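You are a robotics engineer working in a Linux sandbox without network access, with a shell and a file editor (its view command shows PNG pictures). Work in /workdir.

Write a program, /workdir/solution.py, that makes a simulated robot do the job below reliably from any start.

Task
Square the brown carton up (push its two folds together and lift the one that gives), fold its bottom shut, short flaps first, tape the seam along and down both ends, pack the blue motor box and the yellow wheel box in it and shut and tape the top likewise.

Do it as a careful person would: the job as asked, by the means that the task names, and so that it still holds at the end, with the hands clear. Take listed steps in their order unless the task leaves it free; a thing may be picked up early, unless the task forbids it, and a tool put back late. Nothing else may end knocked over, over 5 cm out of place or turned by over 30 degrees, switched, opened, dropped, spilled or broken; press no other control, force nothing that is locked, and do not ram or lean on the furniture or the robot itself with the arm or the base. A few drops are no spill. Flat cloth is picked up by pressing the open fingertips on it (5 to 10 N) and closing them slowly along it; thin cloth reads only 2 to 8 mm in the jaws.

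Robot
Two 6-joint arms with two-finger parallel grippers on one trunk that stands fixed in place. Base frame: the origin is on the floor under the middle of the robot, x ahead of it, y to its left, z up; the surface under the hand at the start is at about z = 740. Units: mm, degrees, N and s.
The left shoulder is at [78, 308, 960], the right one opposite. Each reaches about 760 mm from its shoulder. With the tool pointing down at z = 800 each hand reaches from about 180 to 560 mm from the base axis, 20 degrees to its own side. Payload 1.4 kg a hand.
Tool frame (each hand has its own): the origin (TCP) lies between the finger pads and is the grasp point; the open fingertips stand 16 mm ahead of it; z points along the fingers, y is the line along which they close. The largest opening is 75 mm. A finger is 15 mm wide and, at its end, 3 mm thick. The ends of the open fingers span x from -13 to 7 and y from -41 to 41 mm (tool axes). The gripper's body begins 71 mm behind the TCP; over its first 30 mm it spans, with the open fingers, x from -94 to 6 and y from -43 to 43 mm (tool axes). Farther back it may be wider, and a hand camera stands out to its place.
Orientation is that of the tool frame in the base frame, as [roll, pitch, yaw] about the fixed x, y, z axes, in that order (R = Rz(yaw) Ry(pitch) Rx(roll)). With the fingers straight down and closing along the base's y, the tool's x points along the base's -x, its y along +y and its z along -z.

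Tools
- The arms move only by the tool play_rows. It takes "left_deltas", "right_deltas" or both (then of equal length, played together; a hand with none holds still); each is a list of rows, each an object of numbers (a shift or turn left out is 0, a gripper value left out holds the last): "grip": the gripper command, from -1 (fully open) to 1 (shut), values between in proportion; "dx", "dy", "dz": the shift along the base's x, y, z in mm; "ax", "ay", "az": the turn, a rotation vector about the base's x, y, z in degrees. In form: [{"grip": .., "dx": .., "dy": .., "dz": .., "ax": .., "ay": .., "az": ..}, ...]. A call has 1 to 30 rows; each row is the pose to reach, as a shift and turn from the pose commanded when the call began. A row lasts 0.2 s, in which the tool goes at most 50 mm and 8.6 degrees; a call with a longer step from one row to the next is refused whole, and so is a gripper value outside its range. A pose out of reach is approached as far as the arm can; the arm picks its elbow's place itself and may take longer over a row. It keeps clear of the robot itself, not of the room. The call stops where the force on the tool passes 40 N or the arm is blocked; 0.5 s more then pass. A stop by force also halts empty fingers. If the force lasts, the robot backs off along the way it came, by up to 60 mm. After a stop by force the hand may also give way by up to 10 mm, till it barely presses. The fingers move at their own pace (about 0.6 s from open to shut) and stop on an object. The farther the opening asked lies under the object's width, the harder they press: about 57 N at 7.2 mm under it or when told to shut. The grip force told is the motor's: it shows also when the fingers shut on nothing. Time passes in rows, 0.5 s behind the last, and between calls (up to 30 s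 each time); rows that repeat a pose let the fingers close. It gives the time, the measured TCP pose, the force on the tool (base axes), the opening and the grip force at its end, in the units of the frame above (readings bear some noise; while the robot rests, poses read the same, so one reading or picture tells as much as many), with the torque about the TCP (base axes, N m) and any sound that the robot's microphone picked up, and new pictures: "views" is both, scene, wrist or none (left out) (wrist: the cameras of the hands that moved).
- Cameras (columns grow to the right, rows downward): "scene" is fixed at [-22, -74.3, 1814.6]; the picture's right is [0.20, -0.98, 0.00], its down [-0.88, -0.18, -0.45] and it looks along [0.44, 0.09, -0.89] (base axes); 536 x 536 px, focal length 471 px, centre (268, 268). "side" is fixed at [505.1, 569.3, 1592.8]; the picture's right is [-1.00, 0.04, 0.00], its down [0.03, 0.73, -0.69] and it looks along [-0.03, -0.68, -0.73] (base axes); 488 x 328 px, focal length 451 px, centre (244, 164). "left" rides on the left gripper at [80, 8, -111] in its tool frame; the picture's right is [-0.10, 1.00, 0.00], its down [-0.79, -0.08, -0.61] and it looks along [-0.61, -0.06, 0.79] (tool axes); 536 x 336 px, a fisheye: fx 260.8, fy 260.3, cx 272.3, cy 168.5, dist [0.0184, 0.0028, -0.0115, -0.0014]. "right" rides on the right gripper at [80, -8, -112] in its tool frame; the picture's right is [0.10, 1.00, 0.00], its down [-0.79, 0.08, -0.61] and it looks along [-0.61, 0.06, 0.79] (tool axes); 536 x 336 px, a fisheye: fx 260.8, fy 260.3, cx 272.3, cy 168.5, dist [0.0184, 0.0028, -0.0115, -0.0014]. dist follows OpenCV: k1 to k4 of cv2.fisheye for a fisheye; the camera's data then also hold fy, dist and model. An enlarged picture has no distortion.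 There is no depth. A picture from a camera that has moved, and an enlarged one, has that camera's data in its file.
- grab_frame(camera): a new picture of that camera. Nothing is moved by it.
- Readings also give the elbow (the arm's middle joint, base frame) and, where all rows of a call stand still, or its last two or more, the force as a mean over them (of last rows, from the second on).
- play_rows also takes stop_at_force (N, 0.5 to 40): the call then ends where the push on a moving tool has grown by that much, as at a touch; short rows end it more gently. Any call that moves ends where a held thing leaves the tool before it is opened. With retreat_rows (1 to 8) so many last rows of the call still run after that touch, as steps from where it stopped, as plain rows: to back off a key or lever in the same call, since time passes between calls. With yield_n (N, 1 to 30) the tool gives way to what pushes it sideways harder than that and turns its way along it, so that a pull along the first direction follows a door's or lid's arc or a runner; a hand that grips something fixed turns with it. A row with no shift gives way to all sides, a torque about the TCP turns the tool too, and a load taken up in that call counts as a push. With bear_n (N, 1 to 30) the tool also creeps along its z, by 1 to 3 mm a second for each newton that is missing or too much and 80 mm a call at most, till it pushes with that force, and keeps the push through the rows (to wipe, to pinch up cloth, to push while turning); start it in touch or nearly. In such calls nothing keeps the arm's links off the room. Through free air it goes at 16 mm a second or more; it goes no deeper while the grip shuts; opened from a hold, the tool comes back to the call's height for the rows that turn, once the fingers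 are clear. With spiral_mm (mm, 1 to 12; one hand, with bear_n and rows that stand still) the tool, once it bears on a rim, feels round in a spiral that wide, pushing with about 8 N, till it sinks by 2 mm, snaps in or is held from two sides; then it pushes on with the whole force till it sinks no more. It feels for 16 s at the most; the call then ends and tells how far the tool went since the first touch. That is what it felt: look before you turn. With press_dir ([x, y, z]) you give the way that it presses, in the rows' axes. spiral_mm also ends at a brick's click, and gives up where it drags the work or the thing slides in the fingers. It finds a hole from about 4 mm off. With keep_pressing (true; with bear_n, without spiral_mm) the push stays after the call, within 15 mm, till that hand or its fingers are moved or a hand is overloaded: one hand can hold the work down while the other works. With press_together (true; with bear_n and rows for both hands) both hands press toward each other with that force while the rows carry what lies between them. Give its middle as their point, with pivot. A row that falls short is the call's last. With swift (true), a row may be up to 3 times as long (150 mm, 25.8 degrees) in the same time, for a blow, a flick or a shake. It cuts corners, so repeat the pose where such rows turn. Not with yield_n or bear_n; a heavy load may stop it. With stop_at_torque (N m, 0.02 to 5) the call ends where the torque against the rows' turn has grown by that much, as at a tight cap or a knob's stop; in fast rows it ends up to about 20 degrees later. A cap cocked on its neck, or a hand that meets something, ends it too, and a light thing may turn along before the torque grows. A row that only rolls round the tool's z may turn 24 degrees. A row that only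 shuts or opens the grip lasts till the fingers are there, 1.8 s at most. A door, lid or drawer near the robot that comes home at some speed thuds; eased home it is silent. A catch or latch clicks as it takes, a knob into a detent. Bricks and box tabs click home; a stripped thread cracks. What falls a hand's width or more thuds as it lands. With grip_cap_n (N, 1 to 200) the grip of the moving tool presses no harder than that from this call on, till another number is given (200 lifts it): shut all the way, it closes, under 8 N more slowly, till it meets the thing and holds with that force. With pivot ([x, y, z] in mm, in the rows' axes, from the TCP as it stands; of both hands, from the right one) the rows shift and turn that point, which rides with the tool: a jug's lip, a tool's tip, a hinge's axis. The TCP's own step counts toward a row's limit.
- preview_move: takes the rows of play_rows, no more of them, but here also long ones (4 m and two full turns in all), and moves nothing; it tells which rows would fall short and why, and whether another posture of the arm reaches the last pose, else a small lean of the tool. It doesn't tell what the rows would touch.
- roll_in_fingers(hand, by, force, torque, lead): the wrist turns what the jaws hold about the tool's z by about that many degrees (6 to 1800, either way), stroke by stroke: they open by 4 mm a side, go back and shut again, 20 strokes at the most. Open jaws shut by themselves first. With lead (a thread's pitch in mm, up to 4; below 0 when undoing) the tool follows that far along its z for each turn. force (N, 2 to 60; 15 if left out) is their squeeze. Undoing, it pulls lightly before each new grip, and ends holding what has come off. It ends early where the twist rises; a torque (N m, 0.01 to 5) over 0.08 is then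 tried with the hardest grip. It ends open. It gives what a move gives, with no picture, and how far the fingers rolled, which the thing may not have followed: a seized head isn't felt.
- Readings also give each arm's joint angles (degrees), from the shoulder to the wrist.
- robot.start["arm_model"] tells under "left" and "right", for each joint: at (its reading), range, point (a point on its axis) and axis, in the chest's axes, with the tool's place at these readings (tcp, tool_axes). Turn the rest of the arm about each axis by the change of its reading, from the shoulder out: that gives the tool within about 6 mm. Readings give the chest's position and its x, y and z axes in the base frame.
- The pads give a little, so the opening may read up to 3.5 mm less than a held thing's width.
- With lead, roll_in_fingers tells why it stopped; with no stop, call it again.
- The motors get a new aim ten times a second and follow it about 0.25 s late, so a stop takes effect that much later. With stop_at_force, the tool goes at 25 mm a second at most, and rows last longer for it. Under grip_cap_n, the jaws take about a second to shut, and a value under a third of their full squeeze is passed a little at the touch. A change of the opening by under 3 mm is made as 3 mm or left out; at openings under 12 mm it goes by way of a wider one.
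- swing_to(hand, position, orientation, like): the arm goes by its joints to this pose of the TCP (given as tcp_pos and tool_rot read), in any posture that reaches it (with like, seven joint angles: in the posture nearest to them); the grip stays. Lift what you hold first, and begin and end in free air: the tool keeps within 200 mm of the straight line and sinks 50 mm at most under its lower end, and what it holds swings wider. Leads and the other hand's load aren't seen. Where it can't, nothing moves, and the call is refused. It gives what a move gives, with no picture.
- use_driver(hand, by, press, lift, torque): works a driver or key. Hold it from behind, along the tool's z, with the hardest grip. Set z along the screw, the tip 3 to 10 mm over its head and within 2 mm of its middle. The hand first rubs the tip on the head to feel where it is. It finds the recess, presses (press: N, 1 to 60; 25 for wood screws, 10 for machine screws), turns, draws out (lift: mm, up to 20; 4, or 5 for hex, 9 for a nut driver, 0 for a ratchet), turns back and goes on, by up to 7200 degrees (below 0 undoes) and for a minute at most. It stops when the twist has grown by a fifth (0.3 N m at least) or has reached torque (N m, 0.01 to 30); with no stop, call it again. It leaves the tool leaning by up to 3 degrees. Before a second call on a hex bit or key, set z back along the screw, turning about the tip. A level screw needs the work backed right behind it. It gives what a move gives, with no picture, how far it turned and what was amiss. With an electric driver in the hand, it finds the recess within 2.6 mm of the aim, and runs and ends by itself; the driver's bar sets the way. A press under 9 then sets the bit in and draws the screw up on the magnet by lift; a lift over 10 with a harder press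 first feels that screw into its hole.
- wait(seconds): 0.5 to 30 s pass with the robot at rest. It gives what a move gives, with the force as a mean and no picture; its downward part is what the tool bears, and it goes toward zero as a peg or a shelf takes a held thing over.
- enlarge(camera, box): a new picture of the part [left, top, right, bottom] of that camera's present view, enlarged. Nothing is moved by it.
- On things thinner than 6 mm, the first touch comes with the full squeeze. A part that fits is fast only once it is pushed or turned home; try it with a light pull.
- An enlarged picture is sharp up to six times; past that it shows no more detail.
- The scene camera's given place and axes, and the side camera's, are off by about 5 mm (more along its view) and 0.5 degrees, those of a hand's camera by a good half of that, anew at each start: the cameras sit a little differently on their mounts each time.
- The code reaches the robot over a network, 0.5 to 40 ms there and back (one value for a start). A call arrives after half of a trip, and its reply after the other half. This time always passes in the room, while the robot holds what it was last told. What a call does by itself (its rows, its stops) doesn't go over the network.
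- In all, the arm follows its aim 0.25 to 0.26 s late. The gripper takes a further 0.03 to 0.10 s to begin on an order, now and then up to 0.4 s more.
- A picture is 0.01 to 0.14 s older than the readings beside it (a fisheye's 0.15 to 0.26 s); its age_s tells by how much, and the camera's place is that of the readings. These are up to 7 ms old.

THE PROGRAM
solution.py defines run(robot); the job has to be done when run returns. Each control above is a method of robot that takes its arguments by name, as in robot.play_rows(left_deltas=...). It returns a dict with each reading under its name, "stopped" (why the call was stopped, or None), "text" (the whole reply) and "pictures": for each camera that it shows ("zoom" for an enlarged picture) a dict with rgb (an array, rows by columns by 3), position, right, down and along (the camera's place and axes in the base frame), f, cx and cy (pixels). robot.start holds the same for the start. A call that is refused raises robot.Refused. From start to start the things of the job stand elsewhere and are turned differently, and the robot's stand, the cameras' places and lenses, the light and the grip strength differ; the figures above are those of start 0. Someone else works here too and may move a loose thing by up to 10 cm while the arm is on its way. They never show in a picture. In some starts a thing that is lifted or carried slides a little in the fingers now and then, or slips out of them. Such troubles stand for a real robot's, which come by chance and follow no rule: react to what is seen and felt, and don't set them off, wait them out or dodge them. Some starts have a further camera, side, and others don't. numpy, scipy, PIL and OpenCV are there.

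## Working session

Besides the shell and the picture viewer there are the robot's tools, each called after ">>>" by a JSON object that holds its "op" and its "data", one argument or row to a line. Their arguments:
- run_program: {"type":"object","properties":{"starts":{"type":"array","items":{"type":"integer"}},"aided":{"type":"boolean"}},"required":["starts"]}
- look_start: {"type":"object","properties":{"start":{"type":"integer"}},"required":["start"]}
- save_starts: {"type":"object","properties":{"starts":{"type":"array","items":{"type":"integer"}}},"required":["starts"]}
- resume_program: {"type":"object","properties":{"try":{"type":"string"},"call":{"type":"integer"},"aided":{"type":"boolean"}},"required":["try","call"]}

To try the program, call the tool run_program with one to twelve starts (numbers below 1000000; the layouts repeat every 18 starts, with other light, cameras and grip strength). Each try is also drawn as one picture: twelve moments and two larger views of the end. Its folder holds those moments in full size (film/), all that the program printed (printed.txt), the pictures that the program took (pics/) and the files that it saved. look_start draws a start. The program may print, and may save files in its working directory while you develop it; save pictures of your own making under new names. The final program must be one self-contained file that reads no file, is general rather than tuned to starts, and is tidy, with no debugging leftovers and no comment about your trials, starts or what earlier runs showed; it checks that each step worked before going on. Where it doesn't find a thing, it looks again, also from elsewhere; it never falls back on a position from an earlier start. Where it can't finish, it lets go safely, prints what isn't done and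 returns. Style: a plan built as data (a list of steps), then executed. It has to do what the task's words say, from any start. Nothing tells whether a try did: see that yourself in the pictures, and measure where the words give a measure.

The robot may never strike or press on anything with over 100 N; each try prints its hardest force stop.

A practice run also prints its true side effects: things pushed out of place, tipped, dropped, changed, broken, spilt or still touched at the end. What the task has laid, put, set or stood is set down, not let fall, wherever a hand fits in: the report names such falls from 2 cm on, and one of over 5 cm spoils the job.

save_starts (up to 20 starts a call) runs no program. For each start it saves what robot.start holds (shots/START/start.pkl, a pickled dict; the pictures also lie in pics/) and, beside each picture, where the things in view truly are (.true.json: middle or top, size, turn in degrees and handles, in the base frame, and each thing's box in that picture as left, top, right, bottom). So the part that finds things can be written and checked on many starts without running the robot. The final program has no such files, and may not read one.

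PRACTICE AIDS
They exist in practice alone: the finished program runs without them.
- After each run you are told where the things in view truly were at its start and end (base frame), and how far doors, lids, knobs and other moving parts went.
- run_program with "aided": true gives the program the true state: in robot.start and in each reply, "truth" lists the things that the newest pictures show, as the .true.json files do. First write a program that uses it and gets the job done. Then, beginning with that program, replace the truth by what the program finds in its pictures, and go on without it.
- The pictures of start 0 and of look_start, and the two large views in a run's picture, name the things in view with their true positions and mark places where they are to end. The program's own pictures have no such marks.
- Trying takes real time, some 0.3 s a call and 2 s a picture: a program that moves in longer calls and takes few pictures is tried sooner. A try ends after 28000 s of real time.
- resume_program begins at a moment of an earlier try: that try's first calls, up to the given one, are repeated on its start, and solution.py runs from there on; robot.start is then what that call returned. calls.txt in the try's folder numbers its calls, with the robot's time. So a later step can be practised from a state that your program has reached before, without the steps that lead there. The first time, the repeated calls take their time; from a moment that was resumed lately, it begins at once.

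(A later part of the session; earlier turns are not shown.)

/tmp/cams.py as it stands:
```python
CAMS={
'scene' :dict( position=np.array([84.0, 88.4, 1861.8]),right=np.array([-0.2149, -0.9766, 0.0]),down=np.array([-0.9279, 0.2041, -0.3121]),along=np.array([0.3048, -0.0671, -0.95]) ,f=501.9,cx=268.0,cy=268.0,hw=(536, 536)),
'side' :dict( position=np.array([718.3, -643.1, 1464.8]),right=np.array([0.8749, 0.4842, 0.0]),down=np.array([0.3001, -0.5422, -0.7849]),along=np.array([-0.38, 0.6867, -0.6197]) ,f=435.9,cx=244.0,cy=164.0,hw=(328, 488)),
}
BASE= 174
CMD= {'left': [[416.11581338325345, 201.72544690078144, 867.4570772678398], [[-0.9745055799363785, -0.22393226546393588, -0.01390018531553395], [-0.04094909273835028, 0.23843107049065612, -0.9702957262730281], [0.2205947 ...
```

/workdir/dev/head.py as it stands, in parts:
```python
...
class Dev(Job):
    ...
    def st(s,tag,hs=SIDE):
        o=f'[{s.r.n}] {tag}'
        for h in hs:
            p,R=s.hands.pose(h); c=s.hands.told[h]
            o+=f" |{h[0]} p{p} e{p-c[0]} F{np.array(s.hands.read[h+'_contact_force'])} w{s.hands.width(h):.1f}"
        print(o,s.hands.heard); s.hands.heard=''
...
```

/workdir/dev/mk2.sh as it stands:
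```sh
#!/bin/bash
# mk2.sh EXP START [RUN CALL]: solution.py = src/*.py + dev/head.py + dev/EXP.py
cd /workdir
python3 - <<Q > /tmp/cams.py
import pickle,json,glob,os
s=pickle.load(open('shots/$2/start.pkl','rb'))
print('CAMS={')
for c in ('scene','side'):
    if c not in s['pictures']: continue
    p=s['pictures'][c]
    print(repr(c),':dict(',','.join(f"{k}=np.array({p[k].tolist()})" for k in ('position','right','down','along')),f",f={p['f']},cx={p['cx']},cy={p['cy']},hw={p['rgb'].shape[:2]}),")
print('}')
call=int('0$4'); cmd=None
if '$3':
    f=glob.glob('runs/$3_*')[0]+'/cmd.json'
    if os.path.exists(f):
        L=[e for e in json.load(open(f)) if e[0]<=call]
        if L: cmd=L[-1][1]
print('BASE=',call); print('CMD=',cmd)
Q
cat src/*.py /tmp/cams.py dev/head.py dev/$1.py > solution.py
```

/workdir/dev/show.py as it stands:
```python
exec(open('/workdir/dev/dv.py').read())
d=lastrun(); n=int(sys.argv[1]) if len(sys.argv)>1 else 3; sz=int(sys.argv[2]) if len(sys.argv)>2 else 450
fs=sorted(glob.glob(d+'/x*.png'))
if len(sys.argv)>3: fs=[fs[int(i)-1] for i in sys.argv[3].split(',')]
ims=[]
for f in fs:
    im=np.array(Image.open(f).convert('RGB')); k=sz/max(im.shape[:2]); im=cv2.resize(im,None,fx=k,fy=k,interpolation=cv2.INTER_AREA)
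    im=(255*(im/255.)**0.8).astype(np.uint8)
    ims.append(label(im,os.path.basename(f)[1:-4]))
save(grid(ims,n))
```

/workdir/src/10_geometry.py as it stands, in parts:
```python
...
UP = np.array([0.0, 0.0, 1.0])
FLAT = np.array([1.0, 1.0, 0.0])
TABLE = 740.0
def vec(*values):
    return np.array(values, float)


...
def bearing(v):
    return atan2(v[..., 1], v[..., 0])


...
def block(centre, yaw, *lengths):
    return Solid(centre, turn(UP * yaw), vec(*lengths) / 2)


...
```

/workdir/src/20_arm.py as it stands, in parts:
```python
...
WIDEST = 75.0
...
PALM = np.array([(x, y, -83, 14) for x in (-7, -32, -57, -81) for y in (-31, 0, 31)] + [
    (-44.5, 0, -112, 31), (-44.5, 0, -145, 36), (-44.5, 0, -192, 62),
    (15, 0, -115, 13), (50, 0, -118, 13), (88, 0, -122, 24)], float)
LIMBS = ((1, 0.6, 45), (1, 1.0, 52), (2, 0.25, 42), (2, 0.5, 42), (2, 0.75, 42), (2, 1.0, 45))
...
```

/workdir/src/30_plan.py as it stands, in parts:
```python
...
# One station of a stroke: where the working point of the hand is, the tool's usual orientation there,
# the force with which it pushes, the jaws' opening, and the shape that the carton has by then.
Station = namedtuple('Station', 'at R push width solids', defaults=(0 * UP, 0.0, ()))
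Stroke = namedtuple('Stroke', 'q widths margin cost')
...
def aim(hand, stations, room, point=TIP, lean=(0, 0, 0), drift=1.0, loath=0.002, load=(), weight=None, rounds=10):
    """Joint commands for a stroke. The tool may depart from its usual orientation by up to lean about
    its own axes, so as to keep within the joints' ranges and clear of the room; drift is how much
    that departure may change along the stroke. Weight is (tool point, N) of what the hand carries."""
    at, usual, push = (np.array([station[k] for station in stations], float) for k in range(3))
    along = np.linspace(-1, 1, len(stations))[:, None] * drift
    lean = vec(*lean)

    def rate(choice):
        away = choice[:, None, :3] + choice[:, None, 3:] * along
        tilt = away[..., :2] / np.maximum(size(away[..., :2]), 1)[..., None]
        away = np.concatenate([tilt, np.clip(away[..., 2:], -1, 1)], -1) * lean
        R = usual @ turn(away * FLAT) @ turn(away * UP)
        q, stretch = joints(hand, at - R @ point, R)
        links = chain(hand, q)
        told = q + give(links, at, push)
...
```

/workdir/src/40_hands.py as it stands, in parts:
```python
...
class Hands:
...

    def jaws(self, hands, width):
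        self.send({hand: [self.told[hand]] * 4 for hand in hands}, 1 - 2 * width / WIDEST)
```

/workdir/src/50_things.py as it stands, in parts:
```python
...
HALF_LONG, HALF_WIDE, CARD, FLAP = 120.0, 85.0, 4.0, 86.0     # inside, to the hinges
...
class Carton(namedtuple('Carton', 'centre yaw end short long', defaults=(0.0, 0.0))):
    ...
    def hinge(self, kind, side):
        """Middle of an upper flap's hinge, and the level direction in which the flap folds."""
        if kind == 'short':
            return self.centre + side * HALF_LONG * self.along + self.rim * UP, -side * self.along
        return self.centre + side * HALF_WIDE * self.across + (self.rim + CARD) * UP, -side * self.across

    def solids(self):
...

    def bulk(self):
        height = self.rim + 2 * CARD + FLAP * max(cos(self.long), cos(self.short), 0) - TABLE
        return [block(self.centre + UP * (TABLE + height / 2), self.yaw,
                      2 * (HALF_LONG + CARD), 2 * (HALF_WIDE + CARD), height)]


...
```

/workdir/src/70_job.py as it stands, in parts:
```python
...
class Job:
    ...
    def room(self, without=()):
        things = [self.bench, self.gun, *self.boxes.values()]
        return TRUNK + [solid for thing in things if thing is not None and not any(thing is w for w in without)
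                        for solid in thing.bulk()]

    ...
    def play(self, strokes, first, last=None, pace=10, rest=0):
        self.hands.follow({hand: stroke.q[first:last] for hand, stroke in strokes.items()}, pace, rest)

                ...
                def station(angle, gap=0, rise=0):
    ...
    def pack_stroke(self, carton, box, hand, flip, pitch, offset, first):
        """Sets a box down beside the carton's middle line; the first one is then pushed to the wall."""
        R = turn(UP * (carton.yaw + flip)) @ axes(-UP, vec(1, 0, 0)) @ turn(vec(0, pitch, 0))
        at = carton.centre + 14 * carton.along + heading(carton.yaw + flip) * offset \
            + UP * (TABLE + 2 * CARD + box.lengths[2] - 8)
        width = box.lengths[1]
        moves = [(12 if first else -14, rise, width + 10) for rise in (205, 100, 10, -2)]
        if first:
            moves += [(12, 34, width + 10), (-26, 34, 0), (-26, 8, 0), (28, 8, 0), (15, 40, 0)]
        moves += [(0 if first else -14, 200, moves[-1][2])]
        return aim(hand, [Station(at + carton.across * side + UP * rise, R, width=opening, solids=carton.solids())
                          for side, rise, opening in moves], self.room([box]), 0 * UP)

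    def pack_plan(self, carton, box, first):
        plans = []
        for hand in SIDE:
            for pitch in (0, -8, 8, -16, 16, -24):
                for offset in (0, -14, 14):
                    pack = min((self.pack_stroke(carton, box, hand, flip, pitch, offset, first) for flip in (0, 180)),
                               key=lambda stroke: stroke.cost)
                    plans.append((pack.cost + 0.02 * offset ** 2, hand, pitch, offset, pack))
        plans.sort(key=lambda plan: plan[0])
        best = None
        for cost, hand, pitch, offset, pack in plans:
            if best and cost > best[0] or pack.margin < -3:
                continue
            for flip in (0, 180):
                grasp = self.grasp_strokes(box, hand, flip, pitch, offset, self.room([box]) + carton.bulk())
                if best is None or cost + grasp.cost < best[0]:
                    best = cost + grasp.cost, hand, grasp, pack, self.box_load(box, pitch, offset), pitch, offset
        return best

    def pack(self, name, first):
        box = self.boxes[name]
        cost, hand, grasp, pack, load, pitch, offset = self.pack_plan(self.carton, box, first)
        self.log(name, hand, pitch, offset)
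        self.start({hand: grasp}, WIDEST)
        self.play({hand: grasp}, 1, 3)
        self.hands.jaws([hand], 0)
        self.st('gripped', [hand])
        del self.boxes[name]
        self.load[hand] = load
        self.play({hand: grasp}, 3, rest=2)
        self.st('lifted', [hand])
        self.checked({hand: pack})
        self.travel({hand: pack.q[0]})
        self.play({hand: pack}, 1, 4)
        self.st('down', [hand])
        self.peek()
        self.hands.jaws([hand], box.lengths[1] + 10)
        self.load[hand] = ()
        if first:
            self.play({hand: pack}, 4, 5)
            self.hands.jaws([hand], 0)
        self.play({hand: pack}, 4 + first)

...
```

>>> {"op": "resume_program", "data": {
  "try": "044_start9",
  "call": 174,
  "aided": true
}}

```text
start 9: the program crashed; ended at 386 s after 23 calls; force stops 1, the hardest at 52 N; side effects: carton left top is still touched; wheel box is still touched; picture: runs/046_start9/film.png
truly, at the start (base frame, mm): blue motor box middle [545.0, 365.0, 764.0], turned -132.0 degrees; brown carton inside top [385.0, 85.0, 828.0], turned -90.0 degrees; yellow wheel box middle [311.0, 380.0, 760.0], turned 75.0 degrees; red tape gun middle [454.0, -346.0, 769.0], turned 10.0 degrees; brown carton right bottom flap middle [340.0, -120.0, 745.0], turned to -0.0 degrees (shut 90.0, open 0.0); brown carton right wall middle [430.0, -120.0, 745.0], turned to 2.0 degrees (shut 90.0, open 0.0); brown carton back bottom flap middle [336.0, -85.0, 752.0], turned to 0.0 degrees (shut 90.0, open 0.0); brown carton back wall middle [430.0, -85.0, 752.0], turned to 178.0 degrees (shut 90.0, open 0.0); brown carton right top flap middle [520.0, -120.0, 745.0], turned to -0.0 degrees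 (shut 90.0, open 0.0); brown carton back top flap middle [524.0, -85.0, 752.0], turned to 0.0 degrees (shut 90.0, open 0.0)
truly, at the end (base frame, mm): brown carton middle [483.0, 14.0, 792.0], turned -92.0 degrees; blue motor box middle [422.0, 72.0, 772.0], turned 90.0 degrees; brown carton inside top [396.0, 18.0, 748.0], turned -92.0 degrees; yellow wheel box middle [374.0, 21.0, 811.0], turned -87.0 degrees; brown carton back wall middle [310.0, 19.0, 792.0], turned to 90.7 degrees (shut 90.0, open 0.0); brown carton right top flap middle [391.0, -105.0, 882.0], turned to 0.4 degrees (shut 90.0, open 0.0); brown carton back bottom flap middle [353.0, 18.0, 742.0], turned to 90.1 degrees (shut 90.0, open 0.0); brown carton back top flap middle [310.0, 19.0, 886.0], turned to 1.2 degrees (shut 90.0, open 0.0); brown carton left bottom flap middle [400.0, 95.0, 745.0], turned to 89.8 degrees (shut 90.0, open 0.0); brown carton right wall middle [391.0, -105.0, 792.0], turned to 89.3 degrees (shut 90.0, open 0.0); brown carton front bottom flap middle [440.0, 16.0, 742.0], turned to 90.1 degrees (shut 90.0, open 0.0); brown carton left wall middle [401.0, 139.0, 792.0], turned to 89.3 degrees (shut 90.0, open 0.0); brown carton left top flap middle [401.0, 134.0, 882.0], turned to 6.5 degrees (shut 90.0, open 0.0); brown carton right bottom flap middle [393.0, -62.0, 745.0], turned to 89.8 degrees (shut 90.0, open 0.0); brown carton front top flap middle [484.0, 14.0, 886.0], turned to -0.9 degrees (shut 90.0, open 0.0); red tape gun middle [480.0, -388.0, 769.0], turned 88.0 degrees
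truly, parts that move: brown carton right bottom flap turns from 90 (shut) to 0 (open) degrees: -0 at the start, -0 to 89.9 on the way, 89.8 at the end; brown carton right wall turns from 90 (shut) to 0 (open) degrees: 2 at the start, 2 to 89.3 on the way, 89.3 at the end; brown carton back bottom flap turns from 90 (shut) to 0 (open) degrees: 0 at the start, 0 to 90.1 on the way, 90.1 at the end; brown carton back wall turns from 90 (shut) to 0 (open) degrees: 178 at the start, 90.7 to 178 on the way, 90.7 at the end; brown carton right top flap turns from 90 (shut) to 0 (open) degrees: -0 at the start, -0 to 0.4 on the way, 0.4 at the end; brown carton back top flap turns from 90 (shut) to 0 (open) degrees: 0 at the start, 0 to 1.2 on the way, 1.2 at the end; brown carton left top flap turns from 90 (shut) to 0 (open) degrees: 1 at the start, -12.1 to 6.5 on the way, 6.5 at the end; brown carton left wall turns from 90 (shut) to 0 (open) degrees: 89.3 at the start, 89.3 to 89.3 on the way, 89.3 at the end
   blue motor box left -16 14
   margins {'left': (12, 2)}
   route 56
[178] gripped |l p[535.1 354.2 780.2] e[-0.5 -0.4  0.2] F[ 2.2 -0.6  1.3] w51.6 
[179] lifted |l p[533.9 354.  868.5] e[-1.7 -0.6 -1.5] F[ 4.9  0.6 -2.5] w51.6 
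   margins {'left': (1, 169)}
   route 40
[181] down |l p[403.7  75.2 799.2] e[ 3.7 36.8 13.2] F[ 0.2  1.7 23.7] w51.6 
  [183] bbf:90 btf:1 bw:90 fbf:90 ftf:0 lbf:89 ltf:-8 lw:89 rbf:89 rtf:0 rw:89 in [389.0, 11.0, 751.0] -88.0 front [475.0, 14.0, 795.0] 90 ('b', [408.0, 65.0, 782.0], 94.0) ('y', [311.0, 380.0, 760.0], 75.0)
  [190] bbf:90 btf:1 bw:90 fbf:90 ftf:0 lbf:89 ltf:1 lw:89 rbf:89 rtf:0 rw:89 in [396.0, 18.0, 748.0] -92.0 front [483.0, 14.0, 792.0] 90 ('b', [421.0, 74.0, 771.0], 91.0) ('y', [311.0, 380.0, 760.0], 75.0)
   yellow wheel box left -16 14
   margins {'left': (13, 3)}
   route 55
[194] gripped |l p[306.5 365.7 772. ] e[-0.9 -0.8  0. ] F[-0.1 -0.8  0.1] w45.0 
[195] lifted |l p[306.6 365.1 860.8] e[-0.8 -1.4 -1.2] F[-0.3  0.5 -2.3] w45.0 
   margins {'left': (1, 100)}
   route 40
Traceback (most recent call last):
  File "solution.py", line 720, in run
    j.pack('blue motor box',True); j.peek(); j.pack('yellow wheel box',False); j.peek()
                                             ~~~~~~^^^^^^^^^^^^^^^^^^^^^^^^^^
  File "solution.py", line 646, in pack
    self.play({hand: pack}, 1, 4)
    ~~~~~~~~~^^^^^^^^^^^^^^^^^^^^
  File "solution.py", line 491, in play
    self.hands.follow({hand: stroke.q[first:last] for hand, stroke in strokes.items()}, pace, rest)
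    ~~~~~~~~~~~~~~~~~^^^^^^^^^^^^^^^^^^^^^^^^^^^^^^^^^^^^^^^^^^^^^^^^^^^^^^^^^^^^^^^^^^^^^^^^^^^^^^
  File "solution.py", line 337, in follow
    self.send({hand: poses[1:] + poses[-1:] * rest for hand, poses in rows.items()})
    ~~~~~~~~~^^^^^^^^^^^^^^^^^^^^^^^^^^^^^^^^^^^^^^^^^^^^^^^^^^^^^^^^^^^^^^^^^^^^^^^
  File "solution.py", line 692, in wrapped
    try: send(*a,**k)
         ~~~~^^^^^^^^
  File "solution.py", line 322, in send
    raise Trouble(reply['stopped'] or 'a pose was out of reach')
<run_path>.Trouble: stopped in row 21 (left hand): the force on the tool passed its limit at 52 N (the readings are from after the stop); the commanded pose is now the measured one
```

```bash
cd /workdir; cut -c1-260 runs/046*/printed.txt | grep -v '^ *route' | sed 's/bbf.*rw:[0-9]*//' | head -20; python3 dev/show.py 5 360
```

```text
   blue motor box left -16 14
   margins {'left': (12, 2)}
[178] gripped |l p[535.1 354.2 780.2] e[-0.5 -0.4  0.2] F[ 2.2 -0.6  1.3] w51.6 
[179] lifted |l p[533.9 354.  868.5] e[-1.7 -0.6 -1.5] F[ 4.9  0.6 -2.5] w51.6 
   margins {'left': (1, 169)}
[181] down |l p[403.7  75.2 799.2] e[ 3.7 36.8 13.2] F[ 0.2  1.7 23.7] w51.6 
  [183]  in [389.0, 11.0, 751.0] -88.0 front [475.0, 14.0, 795.0] 90 ('b', [408.0, 65.0, 782.0], 94.0) ('y', [311.0, 380.0, 760.0], 75.0)
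  [190]  in [396.0, 18.0, 748.0] -92.0 front [483.0, 14.0, 792.0] 90 ('b', [421.0, 74.0, 771.0], 91.0) ('y', [311.0, 380.0, 760.0], 75.0)
   yellow wheel box left -16 14
   margins {'left': (13, 3)}
[194] gripped |l p[306.5 365.7 772. ] e[-0.9 -0.8  0. ] F[-0.1 -0.8  0.1] w45.0 
[195] lifted |l p[306.6 365.1 860.8] e[-0.8 -1.4 -1.2] F[-0.3  0.5 -2.3] w45.0 
   margins {'left': (1, 100)}
Traceback (most recent call last):
  File "solution.py", line 720, in run
    j.pack('blue motor box',True); j.peek(); j.pack('yellow wheel box',False); j.peek()
```

View /workdir/v/a.png

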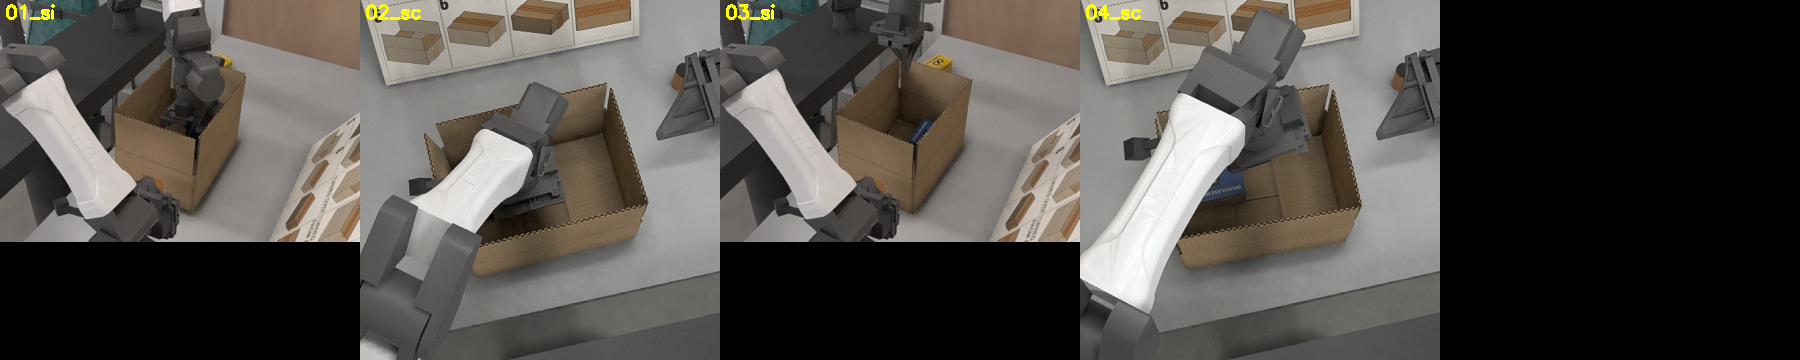

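```bash
cd /workdir; python3 - <<'E'
s=open('src/50_things.py').read()
s=s.replace('''    def bulk(self):
        height = self.rim''','''    def shaft(self):
        """The open carton as a well with thick sides."""
        height = self.rim + CARD + FLAP - TABLE
        return [block(hinge * FLAT - inward * 50 + UP * (TABLE + height / 2), bearing(inward), 100, 400, height)
                for kind in ('short', 'long') for hinge, inward in (self.hinge(kind, side) for side in (1, -1))]

    def bulk(self):
        height = self.rim''')
open('src/50_things.py','w').write(s)
s=open('src/20_arm.py').read()
s=s.replace("(-44.5, 0, -192, 62)","(-44.5, 0, -200, 56)").replace("(15, 0, -115, 13), (50, 0, -118, 13), (88, 0, -122, 24)","(10, 0, -115, 13), (35, 0, -117, 13), (60, 0, -120, 13), (87, 0, -123, 19)")
open('src/20_arm.py','w').write(s)
s=open('src/70_job.py').read()
s=s.replace("width=opening, solids=carton.solids())","width=opening, solids=carton.shaft())")
s=s.replace("for pitch in (0, -8, 8, -16, 16, -24):","for pitch in (0, -8, 8, 16):")
s=s.replace("""        self.hands.jaws([hand], 0)
        self.st('gripped', [hand])""","""        self.hands.jaws([hand], 0, grip_cap_n=20)
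        self.st('gripped', [hand])""")
open('src/70_job.py','w').write(s)
s=open('src/40_hands.py').read()
s=s.replace("def jaws(self, hands, width):","def jaws(self, hands, width, **options):").replace("1 - 2 * width / WIDEST)","1 - 2 * width / WIDEST, **options)")
open('src/40_hands.py','w').write(s)
E
bash dev/mk2.sh f3 9 044 174; python3 dev/dry2.py
```

```text
Traceback (most recent call last):
  File "/workdir/dev/dry2.py", line 21, in <module>
    t=time.time(); run(Mock()); print('dry ok %.0f s'%(time.time()-t))
                   ~~~^^^^^^^^
  File "<string>", line 726, in run
  File "<string>", line 640, in pack
TypeError: cannot unpack non-iterable NoneType object
```

>>> {"op": "resume_program", "data": {
  "try": "044_start9",
  "call": 174,
  "aided": true
}}

```text
start 9: the program crashed; ended at 320 s after 0 calls; force stops 0; side effects: none; picture: runs/047_start9/film.png
truly, at the start (base frame, mm): blue motor box middle [545.0, 365.0, 764.0], turned -132.0 degrees; brown carton inside top [385.0, 85.0, 828.0], turned -90.0 degrees; yellow wheel box middle [311.0, 380.0, 760.0], turned 75.0 degrees; red tape gun middle [454.0, -346.0, 769.0], turned 10.0 degrees; brown carton right bottom flap middle [340.0, -120.0, 745.0], turned to -0.0 degrees (shut 90.0, open 0.0); brown carton right wall middle [430.0, -120.0, 745.0], turned to 2.0 degrees (shut 90.0, open 0.0); brown carton back bottom flap middle [336.0, -85.0, 752.0], turned to 0.0 degrees (shut 90.0, open 0.0); brown carton back wall middle [430.0, -85.0, 752.0], turned to 178.0 degrees (shut 90.0, open 0.0); brown carton right top flap middle [520.0, -120.0, 745.0], turned to -0.0 degrees (shut 90.0, open 0.0); brown carton back top flap middle [524.0, -85.0, 752.0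], turned to 0.0 degrees (shut 90.0, open 0.0)
truly, at the end (base frame, mm): brown carton middle [475.0, 13.0, 792.0], turned -88.0 degrees; blue motor box middle [545.0, 365.0, 764.0], turned -132.0 degrees; brown carton inside top [389.0, 10.0, 748.0], turned -88.0 degrees; yellow wheel box middle [311.0, 380.0, 760.0], turned 75.0 degrees; brown carton right top flap middle [392.0, -112.0, 882.0], turned to 0.4 degrees (shut 90.0, open 0.0); brown carton left top flap middle [385.0, 130.0, 882.0], turned to 1.0 degrees (shut 90.0, open 0.0); brown carton left wall middle [385.0, 131.0, 792.0], turned to 89.3 degrees (shut 90.0, open 0.0); brown carton right wall middle [392.0, -112.0, 792.0], turned to 89.3 degrees (shut 90.0, open 0.0); brown carton left bottom flap middle [387.0, 88.0, 746.0], turned to 89.9 degrees (shut 90.0, open 0.0); brown carton right bottom flap middle [390.0, -69.0, 746.0], turned to 89.9 degrees (shut 90.0, open 0.0); brown carton front top flap middle [476.0, 13.0, 886.0], turned to -0.9 degrees (shut 90.0, open 0.0); brown carton back top flap middle [303.0, 6.0, 886.0], turned to 1.2 degrees (shut 90.0, open 0.0); brown carton front bottom flap middle [432.0, 12.0, 742.0], turned to 90.2 degrees (shut 90.0, open 0.0); red tape gun middle [480.0, -388.0, 769.0], turned 88.0 degrees; brown carton back wall middle [302.0, 6.0, 792.0], turned to 90.7 degrees (shut 90.0, open 0.0); brown carton back bottom flap middle [345.0, 7.0, 742.0], turned to 90.1 degrees (shut 90.0, open 0.0)
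truly, parts that move: brown carton right bottom flap turns from 90 (shut) to 0 (open) degrees: -0 at the start, -0 to 89.9 on the way, 89.9 at the end; brown carton right wall turns from 90 (shut) to 0 (open) degrees: 2 at the start, 2 to 89.3 on the way, 89.3 at the end; brown carton back bottom flap turns from 90 (shut) to 0 (open) degrees: 0 at the start, 0 to 90.1 on the way, 90.1 at the end; brown carton back wall turns from 90 (shut) to 0 (open) degrees: 178 at the start, 90.7 to 178 on the way, 90.7 at the end; brown carton right top flap turns from 90 (shut) to 0 (open) degrees: -0 at the start, -0 to 0.4 on the way, 0.4 at the end; brown carton back top flap turns from 90 (shut) to 0 (open) degrees: 0 at the start, 0 to 1.2 on the way, 1.2 at the end; brown carton left top flap turns from 90 (shut) to 0 (open) degrees: 1 at the start, 1 to 1 on the way, 1 at the end; brown carton left wall turns from 90 (shut) to 0 (open) degrees: 89.3 at the start, 89.3 to 89.3 on the way, 89.3 at the end
Traceback (most recent call last):
  File "solution.py", line 726, in run
    j.pack('blue motor box',True); j.peek(); j.pack('yellow wheel box',False); j.peek()
    ~~~~~~^^^^^^^^^^^^^^^^^^^^^^^
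  File "solution.py", line 640, in pack
    cost, hand, grasp, pack, load, pitch, offset = self.pack_plan(self.carton, box, first)
    ^^^^^^^^^^^^^^^^^^^^^^^^^^^^^^^^^^^^^^^^^^^^
TypeError: cannot unpack non-iterable NoneType object
```

```bash
cd /workdir; cut -c1-260 runs/047*/printed.txt | grep -v '^ *route' | sed 's/bbf.*lbf:[0-9]*//' | head -16; python3 dev/show.py 5 360 2,4,6,8,10,12,13,14,9,11
```

```text
Traceback (most recent call last):
  File "solution.py", line 726, in run
    j.pack('blue motor box',True); j.peek(); j.pack('yellow wheel box',False); j.peek()
    ~~~~~~^^^^^^^^^^^^^^^^^^^^^^^
  File "solution.py", line 640, in pack
    cost, hand, grasp, pack, load, pitch, offset = self.pack_plan(self.carton, box, first)
    ^^^^^^^^^^^^^^^^^^^^^^^^^^^^^^^^^^^^^^^^^^^^
TypeError: cannot unpack non-iterable NoneType objectTraceback (most recent call last):
  File "/workdir/dev/show.py", line 4, in <module>
    if len(sys.argv)>3: fs=[fs[int(i)-1] for i in sys.argv[3].split(',')]
                            ~~^^^^^^^^^^
IndexError: list index out of range
```

View /workdir/v/a.png

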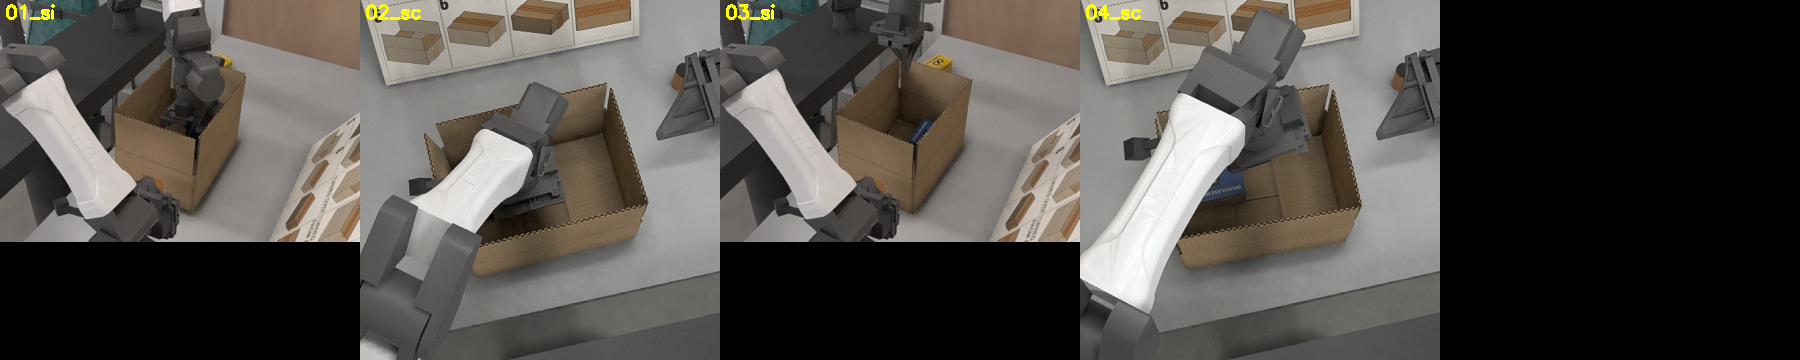

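```bash
cd /workdir; python3 - <<'E'
s=open('src/30_plan.py').read()
s=s.replace("""# the force with which it pushes, the jaws' opening, and the shape that the carton has by then.
Station = namedtuple('Station', 'at R push width solids', defaults=(0 * UP, 0.0, ()))""","""# the force with which it pushes, the jaws' opening, the shape that the work has by then, and the share
# of the stroke's freedom to lean that applies there.
Station = namedtuple('Station', 'at R push width solids loose', defaults=(0 * UP, 0.0, (), 1.0))""")
s=s.replace("    lean = vec(*lean)\n","    lean = vec(*lean) * vec(*(station.loose for station in stations))[:, None]\n")
open('src/30_plan.py','w').write(s)
s=open('src/70_job.py').read()
s=s.replace("for rise in (205, 100, 10, -2)]","for rise in (205, 150, 100, 50, 10, -2)]")
s=s.replace("moves += [(0 if first else -14, 200, moves[-1][2])]","moves += [(0 if first else -14, rise, moves[-1][2]) for rise in (100, 185)]")
s=s.replace("""width=opening, solids=carton.shaft())
                          for side, rise, opening in moves], self.room([box]), 0 * UP)""","""width=opening, solids=carton.shaft(),
                                  loose=np.interp(rise, (50, 205), (0, 1)))
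                          for side, rise, opening in moves], self.room([box]), 0 * UP, lean=(28, 28, 0), drift=0, rounds=4)""")
s=s.replace("self.play({hand: pack}, 1, 4)","self.play({hand: pack}, 1, 6)").replace("self.play({hand: pack}, 4, 5)","self.play({hand: pack}, 6, 7)").replace("self.play({hand: pack}, 4 + first)","self.play({hand: pack}, 6 + first)")
open('src/70_job.py','w').write(s)
E
bash dev/mk2.sh f3 9 044 174; python3 dev/dry2.py
```

```text
   blue motor box left 0 -14
   margins {'left': (11, 20)}
   route 45
   margins {'left': (12, 3)}
   route 38
   yellow wheel box left 8 0
   margins {'left': (13, 2)}
   route 47
   margins {'left': (13, 2)}
   route 40
   margins {'left': (13, 3), 'right': (6, 14)}
   route 50
   margins {'left': (5, 23), 'right': (7, 20)}
   route 37
dry ok 6 s
```

>>> {"op": "resume_program", "data": {
  "try": "044_start9",
  "call": 174,
  "aided": true
}}

```text
start 9: the program ran to its end; ended at 454 s after 46 calls; force stops 0; side effects: none; picture: runs/048_start9/film.png
truly, at the start (base frame, mm): blue motor box middle [545.0, 365.0, 764.0], turned -132.0 degrees; brown carton inside top [385.0, 85.0, 828.0], turned -90.0 degrees; yellow wheel box middle [311.0, 380.0, 760.0], turned 75.0 degrees; red tape gun middle [454.0, -346.0, 769.0], turned 10.0 degrees; brown carton right bottom flap middle [340.0, -120.0, 745.0], turned to -0.0 degrees (shut 90.0, open 0.0); brown carton right wall middle [430.0, -120.0, 745.0], turned to 2.0 degrees (shut 90.0, open 0.0); brown carton back bottom flap middle [336.0, -85.0, 752.0], turned to 0.0 degrees (shut 90.0, open 0.0); brown carton back wall middle [430.0, -85.0, 752.0], turned to 178.0 degrees (shut 90.0, open 0.0); brown carton right top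 flap middle [520.0, -120.0, 745.0], turned to -0.0 degrees (shut 90.0, open 0.0); brown carton back top flap middle [524.0, -85.0, 752.0], turned to 0.0 degrees (shut 90.0, open 0.0)
truly, at the end (base frame, mm): brown carton middle [438.0, 82.0, 792.0], turned -21.0 degrees; blue motor box middle [417.0, 57.0, 770.0], turned 162.0 degrees; brown carton inside top [407.0, 1.0, 748.0], turned -21.0 degrees; yellow wheel box middle [408.0, -9.0, 765.0], turned -14.0 degrees; brown carton back top flap middle [378.0, -80.0, 886.0], turned to 1.1 degrees (shut 90.0, open 0.0); brown carton back wall middle [377.0, -81.0, 792.0], turned to 90.7 degrees (shut 90.0, open 0.0); brown carton front top flap middle [439.0, 83.0, 886.0], turned to -0.9 degrees (shut 90.0, open 0.0); brown carton right top flap middle [481.0, -28.0, 842.0], turned to 86.0 degrees (shut 90.0, open 0.0); brown carton left top flap middle [332.0, 31.0, 855.0], turned to 68.0 degrees (shut 90.0, open 0.0); brown carton left wall middle [294.0, 45.0, 792.0], turned to 89.3 degrees (shut 90.0, open 0.0); brown carton back bottom flap middle [393.0, -40.0, 742.0], turned to 90.0 degrees (shut 90.0, open 0.0); brown carton right wall middle [521.0, -43.0, 792.0], turned to 89.3 degrees (shut 90.0, open 0.0); brown carton left bottom flap middle [335.0, 30.0, 745.0], turned to 89.7 degrees (shut 90.0, open 0.0); brown carton right bottom flap middle [481.0, -28.0, 745.0], turned to 89.7 degrees (shut 90.0, open 0.0); brown carton front bottom flap middle [423.0, 42.0, 742.0], turned to 90.0 degrees (shut 90.0, open 0.0); red tape gun middle [480.0, -388.0, 769.0], turned 88.0 degrees
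truly, parts that move: brown carton right bottom flap turns from 90 (shut) to 0 (open) degrees: -0 at the start, -0 to 89.9 on the way, 89.7 at the end; brown carton right wall turns from 90 (shut) to 0 (open) degrees: 2 at the start, 2 to 89.3 on the way, 89.3 at the end; brown carton back bottom flap turns from 90 (shut) to 0 (open) degrees: 0 at the start, 0 to 90.1 on the way, 90 at the end; brown carton back wall turns from 90 (shut) to 0 (open) degrees: 178 at the start, 90.7 to 178 on the way, 90.7 at the end; brown carton right top flap turns from 90 (shut) to 0 (open) degrees: -0 at the start, -7.7 to 142.1 on the way, 86 at the end; brown carton back top flap turns from 90 (shut) to 0 (open) degrees: 0 at the start, 0 to 1.2 on the way, 1.1 at the end; brown carton left top flap turns from 90 (shut) to 0 (open) degrees: 1 at the start, 0.9 to 113.7 on the way, 68 at the end; brown carton left wall turns from 90 (shut) to 0 (open) degrees: 89.3 at the start, 89.3 to 89.3 on the way, 89.3 at the end
   blue motor box left 0 -14
   margins {'left': (11, 20)}
   route 45
[178] gripped |l p[553.7 376.3 780.1] e[-0.7  0.9  0.1] F[-3.6 -1.7  0.8] w57.3 
[179] lifted |l p[553.3 375.6 866.6] e[-1.1  0.2 -3.4] F[ 1.7  0.8 -3.9] w52.8 
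   margins {'left': (12, 3)}
   route 39
[181] down |l p[401.2   8.3 788.3] e[ 0.2 -2.1  2.3] F[-5.8  5.9  3.5] w51.9 
  [183] bbf:90 btf:1 bw:90 fbf:90 ftf:0 lbf:89 ltf:0 lw:89 rbf:89 rtf:0 rw:89 in [389.0, 10.0, 748.0] -88.0 front [475.0, 13.0, 792.0] 90 ('b', [400.0, 18.0, 771.0], 93.0) ('y', [311.0, 380.0, 760.0], 75.0)
  [190] bbf:90 btf:1 bw:90 fbf:90 ftf:0 lbf:89 ltf:0 lw:89 rbf:89 rtf:0 rw:89 in [389.0, 10.0, 748.0] -88.0 front [475.0, 13.0, 792.0] 90 ('b', [442.0, 24.0, 770.0], 99.0) ('y', [311.0, 380.0, 760.0], 75.0)
   yellow wheel box left 8 0
   margins {'left': (13, 2)}
   route 47
[194] gripped |l p[310.1 379.3 771.8] e[-0.9 -0.7 -0.2] F[-0.6  0.1 -0.3] w48.9 
[195] lifted |l p[311.4 379.  860.9] e[ 0.4 -1.  -1.1] F[ 0.3  0.7 -0.9] w48.9 
   margins {'left': (13, 2)}
   route 38
[197] down |l p[389.    3.7 785.5] e[ 14.5 -19.8   7.5] F[-4.1  1.4 10.1] w48.9 
  [199] bbf:90 btf:1 bw:90 fbf:90 ftf:0 lbf:89 ltf:0 lw:89 rbf:89 rtf:-7 rw:89 in [389.0, 10.0, 749.0] -88.0 front [476.0, 13.0, 792.0] 89 ('b', [443.0, 23.0, 770.0], 98.0) ('y', [390.0, -2.0, 778.0], -88.0)
  [203] bbf:90 btf:1 bw:90 fbf:90 ftf:0 lbf:89 ltf:0 lw:89 rbf:89 rtf:-1 rw:89 in [392.0, 11.0, 748.0] -89.0 front [478.0, 13.0, 792.0] 90 ('b', [447.0, 23.0, 770.0], 95.0) ('y', [383.0, 6.0, 766.0], -81.0)
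   margins {'left': (13, 3), 'right': (6, 14)}
   route 50
  [210] bbf:90 btf:1 bw:90 fbf:90 ftf:0 lbf:89 ltf:113 lw:89 rbf:89 rtf:141 rw:89 in [392.0, 11.0, 748.0] -89.0 front [478.0, 13.0, 792.0] 90 ('b', [447.0, 23.0, 770.0], 95.0) ('y', [383.0, 6.0, 766.0], -82.0)
  [214] bbf:90 btf:1 bw:90 fbf:90 ftf:0 lbf:89 ltf:68 lw:89 rbf:89 rtf:86 rw:89 in [392.0, 11.0, 748.0] -89.0 front [478.0, 12.0, 792.0] 90 ('b', [448.0, 23.0, 770.0], 95.0) ('y', [383.0, 6.0, 765.0], -82.0)
   margins {'left': (5, 23), 'right': (7, 20)}
   route 37
  [220] bbf:90 btf:1 bw:90 fbf:90 ftf:0 lbf:89 ltf:68 lw:89 rbf:89 rtf:86 rw:89 in [407.0, 1.0, 748.0] -21.0 front [438.0, 82.0, 792.0] 90 ('b', [417.0, 57.0, 770.0], 162.0) ('y', [408.0, -9.0, 765.0], -14.0)
```

```bash
cd /workdir; cut -c1-260 runs/048*/printed.txt | grep -v '^ *route' | sed 's/bbf.*lbf:[0-9]*//' | head -16; python3 dev/show.py 5 360 2,4,6,8,10,12,13,14,9,11
```

```text
   blue motor box left 0 -14
   margins {'left': (11, 20)}
[178] gripped |l p[553.7 376.3 780.1] e[-0.7  0.9  0.1] F[-3.6 -1.7  0.8] w57.3 
[179] lifted |l p[553.3 375.6 866.6] e[-1.1  0.2 -3.4] F[ 1.7  0.8 -3.9] w52.8 
   margins {'left': (12, 3)}
[181] down |l p[401.2   8.3 788.3] e[ 0.2 -2.1  2.3] F[-5.8  5.9  3.5] w51.9 
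  [183]  ltf:0 lw:89 rbf:89 rtf:0 rw:89 in [389.0, 10.0, 748.0] -88.0 front [475.0, 13.0, 792.0] 90 ('b', [400.0, 18.0, 771.0], 93.0) ('y', [311.0, 380.0, 760.0], 75.0)
  [190]  ltf:0 lw:89 rbf:89 rtf:0 rw:89 in [389.0, 10.0, 748.0] -88.0 front [475.0, 13.0, 792.0] 90 ('b', [442.0, 24.0, 770.0], 99.0) ('y', [311.0, 380.0, 760.0], 75.0)
   yellow wheel box left 8 0
   margins {'left': (13, 2)}
[194] gripped |l p[310.1 379.3 771.8] e[-0.9 -0.7 -0.2] F[-0.6  0.1 -0.3] w48.9 
[195] lifted |l p[311.4 379.  860.9] e[ 0.4 -1.  -1.1] F[ 0.3  0.7 -0.9] w48.9 
   margins {'left': (13, 2)}
[197] down |l p[389.    3.7 785.5] e[ 14.5 -19.8   7.5] F[-4.1  1.4 10.1] w48.9 
  [199]  ltf:0 lw:89 rbf:89 rtf:-7 rw:89 in [389.0, 10.0, 749.0] -88.0 front [476.0, 13.0, 792.0] 89 ('b', [443.0, 23.0, 770.0], 98.0) ('y', [390.0, -2.0, 778.0], -88.0)
  [203]  ltf:0 lw:89 rbf:89 rtf:-1 rw:89 in [392.0, 11.0, 748.0] -89.0 front [478.0, 13.0, 792.0] 90 ('b', [447.0, 23.0, 770.0], 95.0) ('y', [383.0, 6.0, 766.0], -81.0)
```

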